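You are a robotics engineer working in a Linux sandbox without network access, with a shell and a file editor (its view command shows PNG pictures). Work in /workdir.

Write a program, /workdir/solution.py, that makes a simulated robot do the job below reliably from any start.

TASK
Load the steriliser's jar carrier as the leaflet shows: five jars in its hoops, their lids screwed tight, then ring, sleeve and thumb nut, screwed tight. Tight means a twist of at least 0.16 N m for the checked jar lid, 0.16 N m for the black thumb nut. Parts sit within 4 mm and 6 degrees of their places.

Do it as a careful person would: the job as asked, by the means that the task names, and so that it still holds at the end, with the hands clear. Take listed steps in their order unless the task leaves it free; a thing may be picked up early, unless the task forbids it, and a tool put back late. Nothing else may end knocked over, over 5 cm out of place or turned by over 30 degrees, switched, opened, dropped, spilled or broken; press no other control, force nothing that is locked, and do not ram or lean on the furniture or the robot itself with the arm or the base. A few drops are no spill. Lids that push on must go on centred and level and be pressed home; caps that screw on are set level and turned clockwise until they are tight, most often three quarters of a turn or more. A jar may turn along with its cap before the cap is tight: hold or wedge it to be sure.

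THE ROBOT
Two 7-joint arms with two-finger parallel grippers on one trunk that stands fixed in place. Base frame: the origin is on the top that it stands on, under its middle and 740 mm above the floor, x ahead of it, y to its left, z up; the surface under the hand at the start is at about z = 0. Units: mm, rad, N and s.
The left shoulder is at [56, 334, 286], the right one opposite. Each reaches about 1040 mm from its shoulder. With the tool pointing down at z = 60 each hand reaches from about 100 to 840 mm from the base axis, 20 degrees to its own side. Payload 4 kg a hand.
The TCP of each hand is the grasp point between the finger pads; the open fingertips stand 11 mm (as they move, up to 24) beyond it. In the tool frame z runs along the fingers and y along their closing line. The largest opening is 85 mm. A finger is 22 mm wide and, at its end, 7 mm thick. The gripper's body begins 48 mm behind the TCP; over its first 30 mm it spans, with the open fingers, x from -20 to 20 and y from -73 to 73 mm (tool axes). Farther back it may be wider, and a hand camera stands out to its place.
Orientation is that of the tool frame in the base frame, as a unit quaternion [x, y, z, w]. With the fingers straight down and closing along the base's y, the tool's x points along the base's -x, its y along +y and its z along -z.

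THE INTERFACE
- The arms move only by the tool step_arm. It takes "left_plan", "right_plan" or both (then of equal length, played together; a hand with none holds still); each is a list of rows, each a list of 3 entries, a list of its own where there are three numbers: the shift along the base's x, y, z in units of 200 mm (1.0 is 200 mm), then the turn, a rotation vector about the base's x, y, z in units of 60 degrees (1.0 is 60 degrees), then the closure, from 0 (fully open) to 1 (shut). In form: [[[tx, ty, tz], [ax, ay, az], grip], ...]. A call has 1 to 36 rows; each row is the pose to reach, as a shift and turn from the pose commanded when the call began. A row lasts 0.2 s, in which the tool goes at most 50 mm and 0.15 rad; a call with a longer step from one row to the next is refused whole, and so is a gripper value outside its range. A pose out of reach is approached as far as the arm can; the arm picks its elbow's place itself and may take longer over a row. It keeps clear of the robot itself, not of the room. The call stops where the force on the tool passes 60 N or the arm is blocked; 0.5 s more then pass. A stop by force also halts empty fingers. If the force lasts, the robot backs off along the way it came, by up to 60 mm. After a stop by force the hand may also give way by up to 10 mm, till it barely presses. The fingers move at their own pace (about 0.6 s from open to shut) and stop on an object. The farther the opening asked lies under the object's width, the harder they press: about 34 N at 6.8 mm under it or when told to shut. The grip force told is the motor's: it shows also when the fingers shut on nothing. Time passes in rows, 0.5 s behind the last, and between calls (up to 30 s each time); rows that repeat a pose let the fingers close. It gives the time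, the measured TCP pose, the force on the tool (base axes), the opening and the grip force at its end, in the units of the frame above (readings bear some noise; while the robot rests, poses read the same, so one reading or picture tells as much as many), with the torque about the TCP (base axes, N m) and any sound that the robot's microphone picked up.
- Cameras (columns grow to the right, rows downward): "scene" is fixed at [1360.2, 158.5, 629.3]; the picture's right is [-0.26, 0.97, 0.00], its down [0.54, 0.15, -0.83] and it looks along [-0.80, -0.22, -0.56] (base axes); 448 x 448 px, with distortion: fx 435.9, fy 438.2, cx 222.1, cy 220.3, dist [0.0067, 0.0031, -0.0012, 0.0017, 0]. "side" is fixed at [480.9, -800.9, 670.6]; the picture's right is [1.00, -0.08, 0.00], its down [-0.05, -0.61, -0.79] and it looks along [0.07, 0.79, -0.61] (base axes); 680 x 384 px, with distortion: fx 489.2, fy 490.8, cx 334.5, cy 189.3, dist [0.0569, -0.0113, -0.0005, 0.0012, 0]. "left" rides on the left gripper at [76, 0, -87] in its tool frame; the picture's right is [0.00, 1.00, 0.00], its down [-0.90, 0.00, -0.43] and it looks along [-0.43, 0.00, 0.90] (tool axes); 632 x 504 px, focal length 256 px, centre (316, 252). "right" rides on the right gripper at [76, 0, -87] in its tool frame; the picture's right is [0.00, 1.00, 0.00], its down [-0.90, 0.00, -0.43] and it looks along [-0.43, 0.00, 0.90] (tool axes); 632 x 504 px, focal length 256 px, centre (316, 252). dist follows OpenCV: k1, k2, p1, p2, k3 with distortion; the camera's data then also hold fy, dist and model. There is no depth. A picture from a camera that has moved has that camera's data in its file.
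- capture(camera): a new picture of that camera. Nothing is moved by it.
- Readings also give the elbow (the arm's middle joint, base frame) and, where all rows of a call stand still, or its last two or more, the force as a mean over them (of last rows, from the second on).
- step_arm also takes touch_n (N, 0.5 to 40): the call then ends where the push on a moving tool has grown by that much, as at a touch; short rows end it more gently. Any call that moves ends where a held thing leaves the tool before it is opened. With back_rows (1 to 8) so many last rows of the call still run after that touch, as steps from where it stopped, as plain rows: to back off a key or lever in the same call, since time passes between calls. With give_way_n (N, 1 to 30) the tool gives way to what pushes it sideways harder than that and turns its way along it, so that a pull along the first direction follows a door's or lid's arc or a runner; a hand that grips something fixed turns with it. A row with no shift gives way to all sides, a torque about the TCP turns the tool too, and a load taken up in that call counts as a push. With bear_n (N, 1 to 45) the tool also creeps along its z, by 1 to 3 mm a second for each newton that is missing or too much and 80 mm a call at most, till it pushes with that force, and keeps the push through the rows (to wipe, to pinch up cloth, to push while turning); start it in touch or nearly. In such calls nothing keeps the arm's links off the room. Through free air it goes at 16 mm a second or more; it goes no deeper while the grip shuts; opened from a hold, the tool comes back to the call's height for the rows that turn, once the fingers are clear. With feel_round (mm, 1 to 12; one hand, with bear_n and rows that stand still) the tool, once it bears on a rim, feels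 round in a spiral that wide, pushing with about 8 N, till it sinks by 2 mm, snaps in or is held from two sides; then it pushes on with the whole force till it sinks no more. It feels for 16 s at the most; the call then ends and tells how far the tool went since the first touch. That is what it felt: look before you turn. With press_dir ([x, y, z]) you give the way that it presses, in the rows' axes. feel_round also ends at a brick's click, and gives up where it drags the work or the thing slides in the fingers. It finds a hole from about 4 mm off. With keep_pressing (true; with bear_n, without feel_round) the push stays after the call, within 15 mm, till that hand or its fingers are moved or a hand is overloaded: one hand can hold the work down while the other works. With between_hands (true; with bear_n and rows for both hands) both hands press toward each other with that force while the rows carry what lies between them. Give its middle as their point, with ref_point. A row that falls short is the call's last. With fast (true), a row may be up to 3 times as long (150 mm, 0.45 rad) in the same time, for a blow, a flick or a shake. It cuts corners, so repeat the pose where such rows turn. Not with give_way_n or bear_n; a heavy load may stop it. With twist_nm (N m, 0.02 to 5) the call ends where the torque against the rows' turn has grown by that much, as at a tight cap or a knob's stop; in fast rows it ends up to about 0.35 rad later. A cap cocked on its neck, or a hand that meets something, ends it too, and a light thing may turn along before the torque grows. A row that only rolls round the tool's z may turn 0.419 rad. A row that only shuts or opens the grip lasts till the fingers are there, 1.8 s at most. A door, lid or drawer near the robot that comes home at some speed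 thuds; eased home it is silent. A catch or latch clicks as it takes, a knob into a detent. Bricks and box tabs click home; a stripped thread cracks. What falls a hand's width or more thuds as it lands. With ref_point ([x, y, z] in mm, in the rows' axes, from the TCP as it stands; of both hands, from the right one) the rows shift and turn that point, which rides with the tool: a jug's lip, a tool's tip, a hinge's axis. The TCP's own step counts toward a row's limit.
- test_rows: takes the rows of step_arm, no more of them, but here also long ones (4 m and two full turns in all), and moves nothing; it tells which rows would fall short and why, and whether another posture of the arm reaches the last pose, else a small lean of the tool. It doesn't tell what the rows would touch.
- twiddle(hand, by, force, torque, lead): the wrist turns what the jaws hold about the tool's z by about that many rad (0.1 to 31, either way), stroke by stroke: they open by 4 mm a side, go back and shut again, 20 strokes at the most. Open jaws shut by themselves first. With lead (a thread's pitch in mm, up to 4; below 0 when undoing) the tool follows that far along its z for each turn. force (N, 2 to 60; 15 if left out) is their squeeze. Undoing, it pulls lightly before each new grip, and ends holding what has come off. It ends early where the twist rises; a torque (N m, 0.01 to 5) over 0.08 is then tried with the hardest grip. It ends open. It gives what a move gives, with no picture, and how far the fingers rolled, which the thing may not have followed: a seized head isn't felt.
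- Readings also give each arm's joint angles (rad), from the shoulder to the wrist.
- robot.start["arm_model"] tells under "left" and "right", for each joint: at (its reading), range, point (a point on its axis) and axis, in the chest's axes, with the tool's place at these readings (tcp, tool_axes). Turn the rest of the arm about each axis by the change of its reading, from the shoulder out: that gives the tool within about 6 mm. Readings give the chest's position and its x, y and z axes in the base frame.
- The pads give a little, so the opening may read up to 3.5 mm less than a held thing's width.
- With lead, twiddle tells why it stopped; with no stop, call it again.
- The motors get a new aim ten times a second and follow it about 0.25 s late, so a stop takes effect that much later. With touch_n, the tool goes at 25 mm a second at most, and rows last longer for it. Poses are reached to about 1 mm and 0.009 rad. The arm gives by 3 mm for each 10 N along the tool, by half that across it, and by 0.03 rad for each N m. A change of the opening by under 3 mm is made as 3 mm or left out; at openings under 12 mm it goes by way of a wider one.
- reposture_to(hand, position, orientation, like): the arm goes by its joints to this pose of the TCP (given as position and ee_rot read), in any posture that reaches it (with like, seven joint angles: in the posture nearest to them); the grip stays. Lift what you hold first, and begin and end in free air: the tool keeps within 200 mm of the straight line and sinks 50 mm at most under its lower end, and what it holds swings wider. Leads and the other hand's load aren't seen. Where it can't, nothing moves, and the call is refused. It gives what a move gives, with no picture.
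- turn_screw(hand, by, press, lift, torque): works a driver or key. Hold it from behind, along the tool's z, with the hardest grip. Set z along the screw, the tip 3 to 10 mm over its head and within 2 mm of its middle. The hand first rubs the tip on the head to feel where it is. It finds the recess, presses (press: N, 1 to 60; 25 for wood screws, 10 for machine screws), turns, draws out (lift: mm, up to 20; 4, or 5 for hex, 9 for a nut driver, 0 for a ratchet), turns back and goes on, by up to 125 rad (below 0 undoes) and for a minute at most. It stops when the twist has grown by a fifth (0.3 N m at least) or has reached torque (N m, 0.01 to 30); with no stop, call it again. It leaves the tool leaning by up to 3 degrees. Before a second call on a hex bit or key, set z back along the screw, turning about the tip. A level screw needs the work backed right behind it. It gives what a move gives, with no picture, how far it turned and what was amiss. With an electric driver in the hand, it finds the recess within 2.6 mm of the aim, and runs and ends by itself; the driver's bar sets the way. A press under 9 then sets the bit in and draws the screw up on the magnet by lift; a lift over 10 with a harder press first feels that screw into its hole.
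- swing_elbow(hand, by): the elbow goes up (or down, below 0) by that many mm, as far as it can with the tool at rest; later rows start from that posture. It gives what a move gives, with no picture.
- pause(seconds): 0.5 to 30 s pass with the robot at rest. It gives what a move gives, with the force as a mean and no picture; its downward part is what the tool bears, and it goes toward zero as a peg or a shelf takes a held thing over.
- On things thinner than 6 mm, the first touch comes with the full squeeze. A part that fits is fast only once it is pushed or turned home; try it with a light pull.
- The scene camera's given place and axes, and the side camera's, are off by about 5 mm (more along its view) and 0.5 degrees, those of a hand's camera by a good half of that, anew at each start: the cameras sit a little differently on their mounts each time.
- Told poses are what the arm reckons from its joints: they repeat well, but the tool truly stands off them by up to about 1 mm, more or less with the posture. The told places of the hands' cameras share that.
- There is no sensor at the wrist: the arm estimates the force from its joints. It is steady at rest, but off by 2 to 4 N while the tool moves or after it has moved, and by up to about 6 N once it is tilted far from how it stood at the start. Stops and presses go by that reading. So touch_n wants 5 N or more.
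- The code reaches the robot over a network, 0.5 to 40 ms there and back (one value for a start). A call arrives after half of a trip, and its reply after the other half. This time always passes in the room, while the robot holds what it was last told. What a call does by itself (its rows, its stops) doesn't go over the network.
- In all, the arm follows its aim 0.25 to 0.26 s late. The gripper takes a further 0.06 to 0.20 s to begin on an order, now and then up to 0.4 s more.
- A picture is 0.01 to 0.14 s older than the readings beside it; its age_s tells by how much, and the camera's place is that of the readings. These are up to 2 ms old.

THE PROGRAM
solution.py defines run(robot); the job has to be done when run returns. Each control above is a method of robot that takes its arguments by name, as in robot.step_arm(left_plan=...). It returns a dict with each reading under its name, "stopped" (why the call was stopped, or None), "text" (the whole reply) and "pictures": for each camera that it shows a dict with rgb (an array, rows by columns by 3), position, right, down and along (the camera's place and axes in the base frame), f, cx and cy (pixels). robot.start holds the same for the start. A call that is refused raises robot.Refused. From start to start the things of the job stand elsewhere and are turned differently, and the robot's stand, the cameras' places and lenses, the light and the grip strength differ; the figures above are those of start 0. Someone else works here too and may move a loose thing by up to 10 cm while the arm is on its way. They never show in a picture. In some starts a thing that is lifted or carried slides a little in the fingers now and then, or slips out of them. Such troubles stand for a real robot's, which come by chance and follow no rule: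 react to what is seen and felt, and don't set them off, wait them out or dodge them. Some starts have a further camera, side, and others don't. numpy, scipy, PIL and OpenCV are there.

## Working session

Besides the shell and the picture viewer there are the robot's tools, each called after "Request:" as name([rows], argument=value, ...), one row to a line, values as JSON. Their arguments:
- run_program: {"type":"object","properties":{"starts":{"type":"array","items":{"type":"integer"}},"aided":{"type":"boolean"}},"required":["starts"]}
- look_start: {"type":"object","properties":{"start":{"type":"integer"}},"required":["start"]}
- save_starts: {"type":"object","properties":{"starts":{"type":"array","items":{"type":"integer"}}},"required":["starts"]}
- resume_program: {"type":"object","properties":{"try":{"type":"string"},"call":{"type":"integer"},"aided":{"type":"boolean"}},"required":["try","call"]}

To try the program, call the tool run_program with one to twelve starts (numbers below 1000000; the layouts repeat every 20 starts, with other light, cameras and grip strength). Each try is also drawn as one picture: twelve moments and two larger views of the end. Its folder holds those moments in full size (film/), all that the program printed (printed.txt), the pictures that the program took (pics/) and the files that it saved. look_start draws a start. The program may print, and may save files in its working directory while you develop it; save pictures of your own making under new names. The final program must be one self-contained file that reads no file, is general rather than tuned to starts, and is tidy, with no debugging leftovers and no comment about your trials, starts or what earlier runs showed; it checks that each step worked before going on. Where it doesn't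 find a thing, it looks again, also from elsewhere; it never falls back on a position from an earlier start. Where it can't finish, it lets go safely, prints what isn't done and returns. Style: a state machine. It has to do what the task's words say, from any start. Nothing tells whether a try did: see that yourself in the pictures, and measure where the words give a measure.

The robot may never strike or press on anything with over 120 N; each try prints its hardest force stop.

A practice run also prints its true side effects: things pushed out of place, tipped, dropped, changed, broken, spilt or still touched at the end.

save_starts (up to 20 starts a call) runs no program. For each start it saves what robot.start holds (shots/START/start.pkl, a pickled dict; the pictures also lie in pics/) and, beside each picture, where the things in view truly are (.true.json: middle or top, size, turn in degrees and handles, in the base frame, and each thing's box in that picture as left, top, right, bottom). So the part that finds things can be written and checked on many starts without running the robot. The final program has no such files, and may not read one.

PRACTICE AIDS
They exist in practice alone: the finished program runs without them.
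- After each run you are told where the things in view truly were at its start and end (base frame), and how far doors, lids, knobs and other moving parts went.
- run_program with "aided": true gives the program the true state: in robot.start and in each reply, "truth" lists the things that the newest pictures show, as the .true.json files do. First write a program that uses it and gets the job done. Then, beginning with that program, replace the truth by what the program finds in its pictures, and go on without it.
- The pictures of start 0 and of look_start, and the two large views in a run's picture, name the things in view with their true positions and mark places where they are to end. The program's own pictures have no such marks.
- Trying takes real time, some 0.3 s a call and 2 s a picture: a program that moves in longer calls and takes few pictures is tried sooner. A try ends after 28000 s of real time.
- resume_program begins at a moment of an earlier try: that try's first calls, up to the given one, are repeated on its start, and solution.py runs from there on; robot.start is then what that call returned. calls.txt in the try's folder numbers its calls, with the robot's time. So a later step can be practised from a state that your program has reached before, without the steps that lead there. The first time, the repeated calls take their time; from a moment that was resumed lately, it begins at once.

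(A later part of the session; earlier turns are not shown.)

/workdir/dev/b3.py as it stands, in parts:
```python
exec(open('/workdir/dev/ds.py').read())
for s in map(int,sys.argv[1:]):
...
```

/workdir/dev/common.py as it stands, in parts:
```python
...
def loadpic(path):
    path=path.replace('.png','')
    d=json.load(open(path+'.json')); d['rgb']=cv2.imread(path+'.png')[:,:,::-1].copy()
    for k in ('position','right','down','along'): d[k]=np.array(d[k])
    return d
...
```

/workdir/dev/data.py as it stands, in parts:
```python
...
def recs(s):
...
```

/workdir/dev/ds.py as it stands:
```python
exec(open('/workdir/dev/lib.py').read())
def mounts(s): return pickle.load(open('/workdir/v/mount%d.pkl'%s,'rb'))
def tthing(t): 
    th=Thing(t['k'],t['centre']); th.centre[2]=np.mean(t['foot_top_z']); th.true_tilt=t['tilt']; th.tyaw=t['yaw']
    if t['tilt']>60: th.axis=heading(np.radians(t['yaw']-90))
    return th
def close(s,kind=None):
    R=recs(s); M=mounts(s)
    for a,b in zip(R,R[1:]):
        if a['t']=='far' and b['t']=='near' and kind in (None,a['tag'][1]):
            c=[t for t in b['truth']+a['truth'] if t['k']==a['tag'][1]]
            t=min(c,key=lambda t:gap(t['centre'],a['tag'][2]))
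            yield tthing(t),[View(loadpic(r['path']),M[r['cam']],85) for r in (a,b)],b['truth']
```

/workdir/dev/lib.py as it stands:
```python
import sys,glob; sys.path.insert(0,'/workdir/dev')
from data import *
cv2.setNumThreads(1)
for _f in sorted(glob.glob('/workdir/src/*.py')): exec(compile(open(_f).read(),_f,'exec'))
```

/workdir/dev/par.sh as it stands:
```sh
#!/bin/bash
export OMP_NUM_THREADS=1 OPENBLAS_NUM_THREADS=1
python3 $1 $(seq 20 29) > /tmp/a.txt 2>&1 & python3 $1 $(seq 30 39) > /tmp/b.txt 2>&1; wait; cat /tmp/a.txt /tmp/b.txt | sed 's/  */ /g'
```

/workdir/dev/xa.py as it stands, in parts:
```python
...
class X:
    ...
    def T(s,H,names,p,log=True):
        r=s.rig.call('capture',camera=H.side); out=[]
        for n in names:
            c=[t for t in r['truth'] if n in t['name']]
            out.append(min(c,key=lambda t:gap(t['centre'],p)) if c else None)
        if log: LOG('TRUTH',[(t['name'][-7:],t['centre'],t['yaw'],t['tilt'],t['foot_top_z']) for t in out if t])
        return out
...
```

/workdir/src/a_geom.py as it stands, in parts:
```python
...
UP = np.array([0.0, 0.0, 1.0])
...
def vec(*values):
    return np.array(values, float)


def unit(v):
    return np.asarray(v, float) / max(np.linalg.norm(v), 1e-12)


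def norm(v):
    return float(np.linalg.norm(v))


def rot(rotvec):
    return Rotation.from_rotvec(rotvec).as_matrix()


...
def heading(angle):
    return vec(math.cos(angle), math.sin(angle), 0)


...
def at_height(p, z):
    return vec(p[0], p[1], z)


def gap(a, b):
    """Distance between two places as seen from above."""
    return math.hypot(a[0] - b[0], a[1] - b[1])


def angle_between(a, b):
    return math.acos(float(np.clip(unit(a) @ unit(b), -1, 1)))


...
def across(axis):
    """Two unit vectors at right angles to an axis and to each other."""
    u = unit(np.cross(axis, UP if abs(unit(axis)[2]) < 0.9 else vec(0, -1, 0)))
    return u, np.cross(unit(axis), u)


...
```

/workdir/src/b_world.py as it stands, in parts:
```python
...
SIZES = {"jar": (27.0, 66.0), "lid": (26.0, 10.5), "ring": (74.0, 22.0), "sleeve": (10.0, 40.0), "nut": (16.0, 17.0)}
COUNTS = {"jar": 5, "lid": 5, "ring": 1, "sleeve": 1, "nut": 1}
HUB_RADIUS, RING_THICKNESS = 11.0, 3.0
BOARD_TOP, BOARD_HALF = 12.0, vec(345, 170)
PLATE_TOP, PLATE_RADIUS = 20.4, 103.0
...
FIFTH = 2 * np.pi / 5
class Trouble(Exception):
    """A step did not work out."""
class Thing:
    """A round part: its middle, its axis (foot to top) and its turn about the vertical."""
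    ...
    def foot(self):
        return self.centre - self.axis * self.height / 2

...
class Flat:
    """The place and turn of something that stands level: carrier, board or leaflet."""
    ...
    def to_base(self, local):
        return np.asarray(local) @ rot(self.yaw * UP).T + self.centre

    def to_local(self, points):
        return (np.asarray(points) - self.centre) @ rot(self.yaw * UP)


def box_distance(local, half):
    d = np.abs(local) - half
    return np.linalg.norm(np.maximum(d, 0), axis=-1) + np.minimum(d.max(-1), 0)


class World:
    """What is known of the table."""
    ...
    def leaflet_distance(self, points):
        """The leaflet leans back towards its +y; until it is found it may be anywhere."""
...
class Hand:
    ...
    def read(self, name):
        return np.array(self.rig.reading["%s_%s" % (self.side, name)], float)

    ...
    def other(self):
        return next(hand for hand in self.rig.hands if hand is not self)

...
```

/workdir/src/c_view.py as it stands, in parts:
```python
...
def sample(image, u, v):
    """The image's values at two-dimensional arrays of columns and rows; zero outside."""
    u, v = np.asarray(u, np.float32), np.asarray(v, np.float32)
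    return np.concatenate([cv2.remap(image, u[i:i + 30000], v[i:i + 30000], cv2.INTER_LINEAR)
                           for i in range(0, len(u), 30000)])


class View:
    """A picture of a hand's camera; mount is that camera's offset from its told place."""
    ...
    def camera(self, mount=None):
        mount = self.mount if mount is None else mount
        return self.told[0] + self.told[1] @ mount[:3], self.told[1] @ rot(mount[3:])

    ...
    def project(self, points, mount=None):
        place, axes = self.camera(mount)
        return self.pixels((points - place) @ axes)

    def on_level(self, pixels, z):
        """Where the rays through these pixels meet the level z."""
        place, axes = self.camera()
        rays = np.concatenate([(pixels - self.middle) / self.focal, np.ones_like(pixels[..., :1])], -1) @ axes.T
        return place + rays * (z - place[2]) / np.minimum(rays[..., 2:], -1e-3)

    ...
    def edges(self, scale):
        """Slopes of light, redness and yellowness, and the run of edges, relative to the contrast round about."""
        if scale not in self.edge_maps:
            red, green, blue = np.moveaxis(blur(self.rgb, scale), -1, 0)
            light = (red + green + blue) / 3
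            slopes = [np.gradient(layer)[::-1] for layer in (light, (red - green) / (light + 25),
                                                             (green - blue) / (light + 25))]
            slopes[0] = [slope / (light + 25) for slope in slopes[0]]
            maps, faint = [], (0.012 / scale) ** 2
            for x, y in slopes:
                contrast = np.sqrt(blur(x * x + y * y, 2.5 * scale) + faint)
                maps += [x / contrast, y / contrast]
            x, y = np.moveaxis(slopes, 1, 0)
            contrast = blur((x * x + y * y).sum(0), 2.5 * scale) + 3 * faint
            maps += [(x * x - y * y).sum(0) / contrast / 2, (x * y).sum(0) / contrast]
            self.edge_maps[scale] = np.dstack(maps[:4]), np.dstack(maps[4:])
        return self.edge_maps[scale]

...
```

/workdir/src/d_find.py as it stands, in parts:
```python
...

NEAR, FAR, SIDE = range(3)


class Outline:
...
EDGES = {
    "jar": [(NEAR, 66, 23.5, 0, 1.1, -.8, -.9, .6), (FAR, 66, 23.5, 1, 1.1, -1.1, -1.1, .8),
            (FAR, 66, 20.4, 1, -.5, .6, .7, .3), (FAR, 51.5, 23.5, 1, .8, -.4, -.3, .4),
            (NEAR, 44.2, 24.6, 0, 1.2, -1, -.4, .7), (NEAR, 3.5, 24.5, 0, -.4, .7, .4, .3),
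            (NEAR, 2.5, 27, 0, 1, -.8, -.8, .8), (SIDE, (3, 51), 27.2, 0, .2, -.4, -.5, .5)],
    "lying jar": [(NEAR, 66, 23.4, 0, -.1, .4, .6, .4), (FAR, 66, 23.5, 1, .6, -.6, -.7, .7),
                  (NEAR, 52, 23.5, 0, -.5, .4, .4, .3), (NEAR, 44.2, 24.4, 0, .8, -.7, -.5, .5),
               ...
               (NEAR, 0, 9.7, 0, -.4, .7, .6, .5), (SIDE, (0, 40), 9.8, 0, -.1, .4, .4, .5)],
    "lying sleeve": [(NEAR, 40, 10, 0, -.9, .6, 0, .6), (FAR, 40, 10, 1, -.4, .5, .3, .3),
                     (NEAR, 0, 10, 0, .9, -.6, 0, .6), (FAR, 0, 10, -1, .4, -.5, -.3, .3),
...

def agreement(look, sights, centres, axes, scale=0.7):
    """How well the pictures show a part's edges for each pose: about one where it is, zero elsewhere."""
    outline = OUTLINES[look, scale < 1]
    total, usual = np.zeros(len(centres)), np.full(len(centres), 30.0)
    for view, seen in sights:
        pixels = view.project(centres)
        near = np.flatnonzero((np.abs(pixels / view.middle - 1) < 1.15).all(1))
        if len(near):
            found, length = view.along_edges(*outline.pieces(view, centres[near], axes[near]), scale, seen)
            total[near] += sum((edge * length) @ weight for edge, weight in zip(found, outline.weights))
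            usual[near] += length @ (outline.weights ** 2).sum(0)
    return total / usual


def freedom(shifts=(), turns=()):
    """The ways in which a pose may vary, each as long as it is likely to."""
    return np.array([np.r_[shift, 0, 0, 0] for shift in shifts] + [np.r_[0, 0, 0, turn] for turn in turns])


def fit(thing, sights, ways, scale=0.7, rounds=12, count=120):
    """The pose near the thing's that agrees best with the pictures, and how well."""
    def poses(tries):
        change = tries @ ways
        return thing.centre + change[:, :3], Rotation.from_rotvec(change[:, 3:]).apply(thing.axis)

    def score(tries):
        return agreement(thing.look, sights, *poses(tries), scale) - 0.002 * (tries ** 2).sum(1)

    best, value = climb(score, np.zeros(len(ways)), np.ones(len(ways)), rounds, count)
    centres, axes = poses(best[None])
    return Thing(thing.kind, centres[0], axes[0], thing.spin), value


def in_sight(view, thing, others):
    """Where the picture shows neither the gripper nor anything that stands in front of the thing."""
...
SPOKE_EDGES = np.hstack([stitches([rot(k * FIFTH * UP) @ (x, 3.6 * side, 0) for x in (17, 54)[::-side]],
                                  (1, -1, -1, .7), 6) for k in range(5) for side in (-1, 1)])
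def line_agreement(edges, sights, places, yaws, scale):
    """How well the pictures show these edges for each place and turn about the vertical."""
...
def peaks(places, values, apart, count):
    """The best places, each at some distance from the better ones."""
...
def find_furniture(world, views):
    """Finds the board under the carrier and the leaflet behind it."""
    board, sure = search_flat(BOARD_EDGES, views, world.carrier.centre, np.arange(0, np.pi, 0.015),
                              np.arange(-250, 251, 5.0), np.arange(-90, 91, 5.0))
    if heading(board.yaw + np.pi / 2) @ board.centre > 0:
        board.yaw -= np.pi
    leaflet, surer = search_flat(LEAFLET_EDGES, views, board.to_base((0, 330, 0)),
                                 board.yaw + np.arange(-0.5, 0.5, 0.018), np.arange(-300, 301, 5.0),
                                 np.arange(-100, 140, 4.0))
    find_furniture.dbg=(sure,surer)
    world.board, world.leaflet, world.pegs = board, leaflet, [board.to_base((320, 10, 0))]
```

```bash
cd /workdir; python3 - <<'E'
s=open('src/d_find.py').read()
s=s.replace('''    find_furniture.dbg=(sure,surer)
''','''    if sure < 10 or surer < 16:
        raise Trouble("the board or the leaflet could not be made out")
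''')
s+='''

def spokes_turn(ring, sights):
    """The ring's turn about the vertical."""
    yaws = np.arange(0, FIFTH, 0.01)
    places = np.tile(ring.foot + UP * RING_THICKNESS, (len(yaws), 1))
    return float(yaws[line_agreement(SPOKE_EDGES, sights, places, yaws, 1.0).argmax()])


# ---------------------------------------------------------------- looking for parts

AXES = np.eye(3)


def resting_poses(world, look, places):
    """Centres and axes that a part may have at these places."""
    radius, height = SIZES[look.split()[-1]]
    inside = -box_distance(world.board.to_local(places)[:, :2], BOARD_HALF)
    floor = places + np.outer(inside > 0, UP * BOARD_TOP)
    if look.startswith("lying"):
        axes = np.array([heading(a) for a in np.arange(0, np.pi * (2 if "jar" in look else 1), np.pi / 9)])
        return np.repeat(floor + UP * radius, len(axes), axis=0), np.tile(axes, (len(places), 1))
    centres, axes = [floor + UP * height / 2], [np.tile(UP, (len(places), 1))]
    if height < 20:
        local, astride = world.board.to_local(places), (inside < 2) & (inside > -radius)
        endwise = np.abs(local[:, 0]) - BOARD_HALF[0] > np.abs(local[:, 1]) - BOARD_HALF[1]
        out = (np.sign(local) * np.column_stack([endwise, ~endwise, 0 * endwise])) @ rot(world.board.yaw * UP).T
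        centres.append(places[astride] + UP * 0.4 * radius + UP * 0.46 * height)
        axes.append(0.92 * UP + 0.39 * out[astride])
    return np.vstack(centres), np.vstack(axes)


def settle(world, thing, views, others, loose=1.0):
    """Fits a part that rests on the table or the board to the views, and tells how well it fits."""
    sights = [(view, in_sight(view, thing, others)) for view in views]
    level = [unit(np.cross(UP, across(thing.axis)[0]))] if thing.tilt > 1.1 else []
    turns = np.array(across(thing.axis))
    if thing.tilt > 1.1:
        rough = freedom(AXES * vec(3, 3, 1) * loose, [UP * 0.12 * loose])
    else:
        rough = freedom(AXES * vec(2.5, 2.5, 1.5) * loose, turns * loose * (0.12 if thing.height < 20 else 0.02))
    thing, _ = fit(thing, sights, rough, 1.4, 7, 80)
    thing, value = fit(thing, sights, freedom(AXES * 0.8, np.array(across(thing.axis)) * 0.03), 0.7, 7, 80)
    floors = [z for z in (0, BOARD_TOP) if abs(thing.foot[2] - z) < 4]
    if thing.tilt < 0.14 and floors:
        level = Thing(thing.kind, at_height(thing.centre, floors[0] + thing.height / 2))
        level, level_value = fit(level, sights, freedom(AXES[:2]), 0.7, 6, 48)
        if level_value > 0.85 * value:
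            thing, value = level, level_value
    if thing.kind == "ring":
        thing.spin = spokes_turn(thing, sights)
    return thing, value


def search_parts(world, look, views, count, others, around=None):
    """Up to count parts that look like this, best first; near the board, or within 150 mm of a place."""
    kind = look.split()[-1]
    step = (3.0 if SIZES[kind][0] < 20 else 4.0) * (1.4 if look != kind else 1)
    half = (540, 290) if around is None else (150, 150)
    places = np.stack(np.meshgrid(*(np.arange(-h, h, step) for h in half), [0.0]), -1).reshape(-1, 3)
    places = world.board.to_base(places + (0, 20, 0)) if around is None else places + at_height(around, 0)
    free = (world.leaflet_distance(places + UP * 10) > 0) & (places[:, 0] > 40)
    for centre, radius in [(world.carrier.centre, PLATE_RADIUS)] + [(t.centre, t.radius) for t in others]:
        free &= np.linalg.norm(places[:, :2] - centre[:2], axis=1) > radius + 0.5 * min(SIZES[kind])
    centres, axes = resting_poses(world, look, places[free])
    sights = [(view, view.clear) for view in views]
    values = np.concatenate([agreement(look, sights, centres[i:i + 4000], axes[i:i + 4000], 1.4)
                             for i in range(0, len(centres), 4000)])
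    found = []
    for pose in peaks(np.hstack([centres, axes]), values, 0.8 * SIZES[kind][0] + 6, count + 3):
        nearest = sorted((view for view in views if view.shows(pose[:3])),
                         key=lambda view: norm(view.camera()[0] - pose[:3]))[:5]
        thing, value = settle(world, Thing(kind, pose[:3], pose[3:]), nearest, others)
        found.append((thing, value))
    kept = []
    for thing, value in sorted(found, key=lambda result: -result[1]):
        if all(gap(thing.centre, other.centre) > 1.3 * min(thing.radius, other.radius) for other, _ in kept):
            kept.append((thing, value))
    return kept
'''
open('src/d_find.py','w').write(s)
s=open('src/c_view.py').read()
s=s.replace('''    def on_level(self''','''    def shows(self, point):
        return sample(self.clear, *self.project(point)[:, None, None])[0, 0] > 0.5

    def on_level(self''')
open('src/c_view.py','w').write(s)
E
cat > dev/p1.py <<'E'
exec(open('/workdir/dev/ds.py').read())
for s in map(int,sys.argv[1:]):
    t0=time.time(); M=mounts(s); RR=recs(s); R=[r for r in RR if r['cam'] in M and r['t'] in('survey',)]; T={t['k']:t for r in RR[:8] for t in r['truth']}
    TT=[tthing(t) for t in {(t['k'],*t['centre']):t for r in RR[:8] for t in r['truth'] if t['k'] in SIZES}.values()]
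    V=[View(loadpic(r['path']),M[r['cam']],85) for r in R]
    w=World(); w.carrier=Flat(*T['carrier']['centre'][:2],0); find_furniture(w,V); line='%d'%s
    for look in ('ring','lid','jar','lying jar','nut','sleeve','lying sleeve'):
        kind=look.split()[-1]; want=[t for t in TT if t.look==look]; others=[t for t in TT if list(EDGES).index(t.look)!=list(EDGES).index(look) and ['ring','lid','jar','lying jar','nut','sleeve','lying sleeve'].index(t.look)<['ring','lid','jar','lying jar','nut','sleeve','lying sleeve'].index(look)]
        if look.startswith('ly') and not want and s%4: continue
        t1=time.time(); F=search_parts(w,look,V,COUNTS[kind] if look==kind else 2,others); good=[];bad=[0]
        for th,v in F:
            m=[t for t in want if gap(t.centre,th.centre)<8]
            if m: good.append((v,norm(m[0].centre-th.centre),abs(np.degrees(th.tilt)-m[0].true_tilt)))
            elif not any(gap(t.centre,th.centre)<25 and t.kind==kind for t in TT): bad.append(v)
        g=np.array(good).reshape(-1,3)
        line+=' |%s %s%s/%.2f'%(look[:2]+look[6:7],'MISS ' if len(good)<len(want) else '','%.2f e%.0f,%.0f'%(g[:,0].min(),g[:,1].max(),g[:,2].max()) if len(g) else '',max(bad))
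    print(line,'%.0fs'%(time.time()-t0),flush=True)
E
dev/par.sh dev/p1.py
```

```text
20 |ri 1.03 e1,0/0.14 |li 0.95 e3,2/0.49 |ja 0.95 e2,0/0.27 |lyj /0.50 |nu 0.89 e3,2/0.40 |sl 0.97 e2,0/0.41 |lys /0.50 10s
21 |ri 0.94 e1,0/0.14 |li 0.64 e1,4/0.37 |ja 0.64 e2,0/0.19 |nu 0.86 e2,9/0.26 |sl /0.40 |lys 0.83 e3,4/0.42 7s
22 |ri 1.08 e2,0/0.11 |li 1.03 e2,11/0.49 |ja 0.83 e3,0/0.18 |nu 1.15 e1,11/0.30 |sl 1.09 e1,0/0.29 4s
23 |ri 1.10 e1,0/0.14 |li 0.93 e1,0/0.42 |ja 0.75 e1,0/0.19 |nu 0.92 e2,0/0.27 |sl 0.85 e0,0/0.30 4s
24 |ri 1.04 e1,0/0.15 |li 0.94 e2,16/0.41 |ja 0.79 e2,0/0.18 |lyj /0.48 |nu 0.95 e3,0/0.31 |sl 1.08 e1,0/0.35 |lys /0.54 10s
25 |ri 1.00 e1,0/0.14 |li 0.91 e2,0/0.65 |ja 0.67 e2,0/0.28 |nu 0.86 e0,0/0.28 |sl 1.02 e1,0/0.28 4s
/workdir/src/d_find.py:151: RuntimeWarning: invalid value encountered in scalar divide
 return total / np.sqrt(usual) / np.sqrt(len(sights))
26 |ri 1.07 e1,0/0.11 |li 0.93 e1,2/0.45 |ja 0.86 e1,0/0.19 |nu 1.09 e0,0/0.46 |sl 1.05 e0,0/0.00 4s
27 |ri 0.93 e1,0/0.10 |li 0.78 e1,0/0.66 |ja 0.73 e1,0/0.21 |nu 0.89 e3,0/0.30 |sl 0.62 e1,0/0.26 4s
28 |ri 0.92 e1,0/0.14 |li 0.88 e4,0/0.48 |ja 0.80 e3,0/0.28 |lyj 1.17 e2,0/0.43 |nu 1.11 e2,0/0.27 |sl 0.99 e1,0/0.28 |lys /0.49 10s
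29 |ri 0.81 e1,0/0.11 |li 0.96 e1,4/0.62 |ja 0.70 e2,0/0.22 |nu 1.07 e3,9/0.32 |sl 0.98 e1,0/0.27 4s
30 |ri 1.01 e0,0/0.17 |li 0.97 e2,2/0.46 |ja 0.82 e1,0/0.29 |lyj 1.34 e1,0/0.45 |nu 1.12 e1,0/0.32 |sl /0.31 |lys 0.96 e4,0/0.57 10s
31 |ri 1.16 e0,0/0.12 |li 0.96 e1,2/0.49 |ja 0.99 e1,0/0.25 |nu 0.90 e2,2/0.36 |sl 1.06 e1,0/0.34 4s
/workdir/src/d_find.py:151: RuntimeWarning: invalid value encountered in scalar divide
 return total / np.sqrt(usual) / np.sqrt(len(sights))
32 |ri 1.06 e1,0/0.08 |li 0.95 e2,0/0.45 |ja 0.67 e1,0/0.17 |lyj /0.33 |nu 1.23 e1,0/0.33 |sl 1.08 e0,0/0.09 |lys /0.50 10s
33 |ri 1.00 e2,0/0.11 |li 0.97 e2,11/0.48 |ja 0.63 e1,0/0.15 |nu 0.96 e5,3/0.30 |sl 1.04 e1,0/0.27 4s
34 |ri 1.15 e1,0/0.14 |li 0.86 e2,0/0.41 |ja 0.75 e1,0/0.20 |nu 0.93 e2,0/0.34 |sl 1.03 e2,0/0.26 4s
35 |ri 0.98 e2,0/0.10 |li 0.99 e2,2/0.32 |ja 0.61 e1,0/0.00 |nu 1.00 e1,0/0.29 |sl 1.12 e1,0/0.00 3s
36 |ri 0.88 e1,0/0.16 |li 0.89 e1,0/0.42 |ja 0.67 e1,0/0.26 |lyj 1.08 e1,0/0.42 |nu 0.76 e1,0/0.27 |sl 0.97 e1,0/0.25 |lys /0.47 10s
37 |ri 1.11 e1,0/0.14 |li 0.94 e3,0/0.47 |ja 0.73 e2,0/0.21 |lyj 1.14 e3,1/0.36 |nu 1.03 e3,12/0.24 |sl 1.07 e1,0/0.28 8s
38 |ri 1.11 e1,0/0.14 |li 0.96 e1,0/0.48 |ja 0.91 e1,0/0.23 |lyj 1.22 e2,1/0.48 |nu 0.93 e1,0/0.32 |sl 1.03 e1,0/0.29 7s
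39 |ri 1.12 e0,0/0.16 |li 1.02 e3,3/0.33 |ja 0.93 e1,0/0.27 |nu 1.05 e1,0/0.30 |sl 1.03 e1,0/0.35 4s
```

```bash
cd /workdir; python3 - <<'E'
s=open('src/d_find.py').read()
i=s.index('def settle(')
s=s[:i]+'''def settle(thing, views, others):
    """Fits a part that rests on the table or the board to the views, and tells how well it fits."""
    views = sorted((view for view in views if view.shows(thing.centre)),
                   key=lambda view: norm(view.camera()[0] - thing.centre))[:5]
    if not views:
        return thing, 0.0
    sights, flat = [(view, in_sight(view, thing, others)) for view in views], thing.height < 20
    if thing.look != thing.kind:
        thing, _ = fit(thing, sights, freedom(AXES * vec(3, 3, 1), [UP * 0.12]), COARSE, 7, 80)
    else:
        thing, _ = fit(thing, sights, freedom(AXES * vec(2.5, 2.5, 1.5), AXES[:2] * (0.1 if flat else 0.02)), COARSE, 7, 80)
    for size, scale in (1.3, 1.4), (0.6, FINE):
        ways = freedom(AXES, np.array(across(thing.axis)) * (0.06 if flat else 0.02))
        thing, value = fit(thing, sights, ways * size, scale, 7, 80)
    floor = BOARD_TOP * (thing.foot[2] > BOARD_TOP / 2)
    if thing.tilt < 0.3:
        level = Thing(thing.kind, at_height(thing.centre, floor + thing.height / 2))
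        level, level_value = fit(level, sights, freedom(AXES[:2]), FINE, 6, 48)
        if level_value > (0.85 if thing.tilt < 0.1 else 0.96) * value:
            thing, value = level, level_value
    if thing.kind == "ring":
        thing.spin = spokes_turn(thing, sights)
    return thing, value


def search_parts(world, look, views, count, others, around=None, reach=150):
    """Parts that look like this with their scores, best first; on and beside the board, or round a place."""
    kind = look.split()[-1]
    step = (3.0 if SIZES[kind][0] < 20 else 4.0) * (1.4 if look != kind else 1)
    half = (540, 290) if around is None else (reach, reach)
    places = np.stack(np.meshgrid(*(np.arange(-h, h, step) for h in half), [0.0]), -1).reshape(-1, 3)
    places = world.board.to_base(places + (0, 20, 0)) if around is None else places + at_height(around, 0)
    free = (world.leaflet_distance(places + UP * 10) > 0) & (places[:, 0] > 40)
    for centre, radius in [(world.carrier.centre, PLATE_RADIUS)] + [(t.centre, t.radius) for t in others]:
        free &= np.linalg.norm(places[:, :2] - centre[:2], axis=1) > radius + 0.5 * min(SIZES[kind])
    if not free.any():
        return []
    centres, axes = resting_poses(world, look, places[free])
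    sights = [(view, view.clear) for view in views]
    values = np.concatenate([agreement(look, sights, centres[i:i + 4000], axes[i:i + 4000], COARSE)
                             for i in range(0, len(centres), 4000)])
    poses = peaks(np.hstack([centres, axes]), values, 0.8 * SIZES[kind][0] + 6, count + (3 if reach > 30 else 0))
    kept = []
    for thing, value in sorted((settle(Thing(kind, pose[:3], pose[3:]), views, others) for pose in poses),
                               key=lambda result: -result[1]):
        if value > LEAST_AGREEMENT[look != kind] and all(gap(thing.centre, t.centre) > 1.3 * t.radius for t in kept):
            thing.value=value
            kept.append(thing)
    return kept[:count]
'''
s=s.replace("AXES = np.eye(3)\n","AXES = np.eye(3)\nLEAST_AGREEMENT = 0.52, 0.66\n")
s=s.replace("NEAR, FAR, SIDE = range(3)\n","NEAR, FAR, SIDE = range(3)\nFINE, COARSE = 0.7, None\n")
s=s.replace("def agreement(look, sights, centres, axes, scale=0.7):","def agreement(look, sights, centres, axes, scale=FINE):").replace("OUTLINES[look, scale < 1]","OUTLINES[look, scale == FINE]").replace("ways, scale=0.7, rounds","ways, scale=FINE, rounds")
s=s.replace("Parts that look like this with their scores, best first;","Up to count parts that look like this, best first;")
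s=s.replace('''    level = [unit(np.cross(UP, across(thing.axis)[0]))] if thing.tilt > 1.1 else []\n''','')
open('src/d_find.py','w').write(s)
s=open('src/c_view.py').read()
s=s.replace('''        if scale not in self.edge_maps:''','''        scale = scale or (1.4 if self.told[0][2] > 295 else 2.8)
        if scale not in self.edge_maps:''')
open('src/c_view.py','w').write(s)
E
cat > dev/p2.py <<'E'
exec(open('/workdir/dev/ds.py').read())
out=[]
for s in map(int,sys.argv[1:]):
    RR=recs(s); T={t['k']:t for r in RR[:8] for t in r['truth']}; rng=np.random.default_rng(s); P=pickle.load(open('/workdir/v/poses_%d.pkl'%s,'rb'))
    w=World(); w.carrier=Flat(*[t for r in RR for t in r['truth'] if t['k']=='carrier'][-1]['centre'][:2],0); w.board,w.leaflet=[Flat(*T[k]['centre'][:2],np.radians(T[k]['yaw'])) for k in('board','leaflet')]
    for t,V,TT in close(s):
        others=[tthing(o) for o in TT if o['k'] in SIZES and gap(o['centre'],t.centre)>5]
        ref=min((p for k,p in P.items() if k[0]==t.kind),key=lambda p:gap(p[0],t.centre))
        for n,vs in (('two',V),('near',V[1:])):
            t0=time.time(); F=search_parts(w,t.look,vs,1,others,t.centre+rng.normal(size=3)*3,14)
            if not F: print('MISS',s,n,t); continue
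            f=F[0]; e=f.centre-ref[0]; a=np.degrees(angle_between(f.axis,ref[1])); a=min(a,180-a) if t.kind=='sleeve' else a
            sp=(np.degrees(f.spin)-t.tyaw-90+36)%72-36 if t.kind=='ring' else 0
            out.append((t.look+(' tilted' if 1<t.true_tilt<60 else '')+' '+n,gap(e,[0,0]),abs(e[2]),a,f.value,abs(sp),time.time()-t0))
            if norm(e)>2 or a>4: print('OFF',s,n,t.look,t.true_tilt,e.round(1),round(a),round(f.value,2))
for k in sorted({o[0] for o in out}):
    a=np.array([o[1:] for o in out if o[0]==k]); print(k,len(a),'mean',a.mean(0),'max',a.max(0)[[0,1,2,4]],'min',a[:,3].min().round(2))
E
dev/par.sh dev/p2.py
```

```text
OFF 20 two nut 24 [-0.7 0.9 1.6] 6 0.88
OFF 20 near nut 24 [-0.9 0.7 1.9] 6 0.86
OFF 21 near lid 21 [-1.1 1.1 1.3] 1 0.89
OFF 21 near lying sleeve 90 [-1.7 1.7 2.1] 1 0.95
OFF 21 near nut 0 [ 4.5 -0.6 -4.6] 2 1.0
MISS 23 near sleeve at (731.0, 328.0, 20.0), tilted 0 deg
OFF 26 two lid 17 [ 0. -0. -0.1] 6 1.05
OFF 26 near lid 17 [-0.1 0.1 -0.1] 9 1.0
OFF 28 two lid 17 [-0.7 1.1 1.8] 1 0.99
OFF 28 near lid 17 [-1.3 1.5 2.4] 1 0.91
OFF 29 two lid 23 [-0.1 -0.6 -1.2] 10 1.04
OFF 29 near lid 23 [ 0.2 -1.8 -2.9] 10 1.07
jar near 49 mean [0.29 0. 0. 1.09 0. 0.02] max [0.63 0. 0. 0. ] min 0.85
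jar two 49 mean [0.25 0. 0. 1.07 0. 0.16] max [0.56 0. 0. 0. ] min 0.92
lid near 45 mean [0.32 0.25 0. 1.04 0. 0.02] max [0.66 0.25 0. 0. ] min 0.84
lid tilted near 5 mean [1.16 1.33 4.61 0.91 0. 0.01] max [ 1.95 2.85 10.11 0. ] min 0.67
lid tilted two 5 mean [0.47 0.74 3.59 0.97 0. 0.14] max [ 1.33 1.85 10.05 0. ] min 0.8
lid two 45 mean [0.26 0.25 0. 1.04 0. 0.15] max [0.55 0.25 0. 0. ] min 0.82
lying jar near 1 mean [0.58 1.16 0.65 1.23 0. 0.02] max [0.58 1.16 0.65 0. ] min 1.23
lying jar two 1 mean [0.61 1.24 0.65 1.23 0. 0.15] max [0.61 1.24 0.65 0. ] min 1.23
lying sleeve near 1 mean [2.41 2.13 0.91 0.95 0. 0.02] max [2.41 2.13 0.91 0. ] min 0.95
lying sleeve two 1 mean [1.17 1.06 0.18 0.98 0. 0.15] max [1.17 1.06 0.18 0. ] min 0.98
nut near 9 mean [0.76 0.51 0.21 1.05 0. 0.02] max [4.59 4.62 1.89 0. ] min 0.86
nut tilted near 1 mean [1.11 1.91 5.65 0.86 0. 0.01] max [1.11 1.91 5.65 0. ] min 0.86
nut tilted two 1 mean [1.11 1.56 6.22 0.88 0. 0.14] max [1.11 1.56 6.22 0. ] min 0.88
nut two 9 mean [0.3 0. 0. 1.1 0. 0.15] max [0.71 0. 0. 0. ] min 0.96
ring near 10 mean [0.28 0. 0. 1.17 0.44 0.02] max [0.72 0. 0. 1.17] min 0.9
ring two 10 mean [0.32 0. 0. 1.16 0.32 0.18] max [0.7 0. 0. 1.17] min 0.93
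sleeve near 8 mean [0.41 0. 0. 1.15 0. 0.02] max [1.05 0. 0. 0. ] min 0.55
sleeve two 9 mean [0.27 0. 0. 1.13 0. 0.16] max [0.7 0. 0. 0. ] min 0.69
OFF 30 two lid 0 [-0.3 -0.4 -1.2] 12 1.18
OFF 30 near lid 0 [-0.3 -0.4 -1.4] 12 1.15
OFF 30 near lying sleeve 90 [-0.1 -0.5 0.4] 4 0.93
OFF 31 near nut 21 [-2. 1.8 2.6] 4 1.14
OFF 36 near lying jar 90 [-0.6 -0.2 2.5] 1 1.53
OFF 36 two sleeve 0 [-1. 1.7 5.7] 3 1.1
OFF 37 two lying jar 90 [-0.1 -0. 1. ] 179 1.17
OFF 37 near lying jar 90 [-0.6 -0.7 0.3] 178 1.16
MISS 37 two jar at (523.0, -184.0, 45.0), tilted 0 deg
MISS 37 near jar at (523.0, -184.0, 45.0), tilted 0 deg
OFF 38 near lying jar 90 [-0.2 0.6 2.5] 0 1.37
OFF 38 two lying jar 90 [0.5 1.1 3.7] 179 1.37
OFF 38 near lying jar 90 [0.3 1. 4.3] 179 1.62
OFF 38 near nut 0 [-2.4 2.7 5.2] 7 0.96
OFF 39 near lid 16 [ 3. -2.6 -2.6] 1 1.02
jar near 44 mean [0.27 0. 0. 1.12 0. 0.02] max [0.91 0. 0. 0. ] min 0.89
jar two 44 mean [0.21 0. 0. 1.09 0. 0.16] max [0.65 0. 0. 0. ] min 0.88
lid near 42 mean [0.37 0.28 0.28 1.04 0. 0.02] max [ 0.85 1.41 11.93 0. ] min 0.8
lid tilted near 8 mean [0.91 1.04 0.9 1. 0. 0.02] max [3.98 2.6 1.66 0. ] min 0.83
lid tilted two 8 mean [0.43 0.59 0.76 1.03 0. 0.14] max [1.08 1.23 1.37 0. ] min 0.87
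lid two 42 mean [0.3 0.27 0.29 1.06 0. 0.15] max [ 0.8 1.22 12.28 0. ] min 0.87
lying jar near 5 mean [ 0.72 2.22 71.82 1.46 0. 0.02] max [ 1.07 4.34 179.18 0. ] min 1.16
lying jar two 5 mean [ 0.55 1.78 72.42 1.32 0. 0.16] max [ 1.19 3.68 179.26 0. ] min 1.17
lying sleeve near 1 mean [0.51 0.35 4.25 0.93 0. 0.02] max [0.51 0.35 4.25 0. ] min 0.93
lying sleeve two 1 mean [0.23 1.64 3.85 1.03 0. 0.14] max [0.23 1.64 3.85 0. ] min 1.03
nut near 9 mean [0.8 0.58 0.81 1.05 0. 0.02] max [3.59 5.18 7.27 0. ] min 0.93
nut tilted near 1 mean [2.66 2.61 3.93 1.14 0. 0.02] max [2.66 2.61 3.93 0. ] min 1.14
nut tilted two 1 mean [0.67 0.52 2.76 1.14 0. 0.15] max [0.67 0.52 2.76 0. ] min 1.14
nut two 9 mean [0.37 0. 0. 1.07 0. 0.15] max [0.85 0. 0. 0. ] min 0.87
ring near 10 mean [0.27 0. 0. 1.15 0.19 0.02] max [0.47 0. 0. 0.6 ] min 0.93
ring two 10 mean [0.18 0. 0. 1.15 0.19 0.18] max [0.38 0. 0. 0.6 ] min 0.97
sleeve near 9 mean [0.42 0. 0. 1.17 0. 0.02] max [1.19 0. 0. 0. ] min 0.89
sleeve two 9 mean [0.48 0.63 0.3 1.2 0. 0.15] max [1.97 5.69 2.67 0. ] min 0.89
```

```bash
cd /workdir && ls && wc -l src/*.py dev/*.py && cat src/a_geom.py src/b_world.py
```

```text
dev
pics
runs
shots
solution.py
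src
start0
v
   161 src/a_geom.py
   488 src/b_world.py
   197 src/c_view.py
   276 src/d_find.py
    17 dev/b1.py
    26 dev/b2.py
     6 dev/b3.py
    14 dev/c1.py
    21 dev/c2.py
    22 dev/c3.py
    26 dev/common.py
    10 dev/crop.py
    15 dev/crop2.py
    13 dev/data.py
    13 dev/ds.py
    25 dev/e1.py
    35 dev/e2.py
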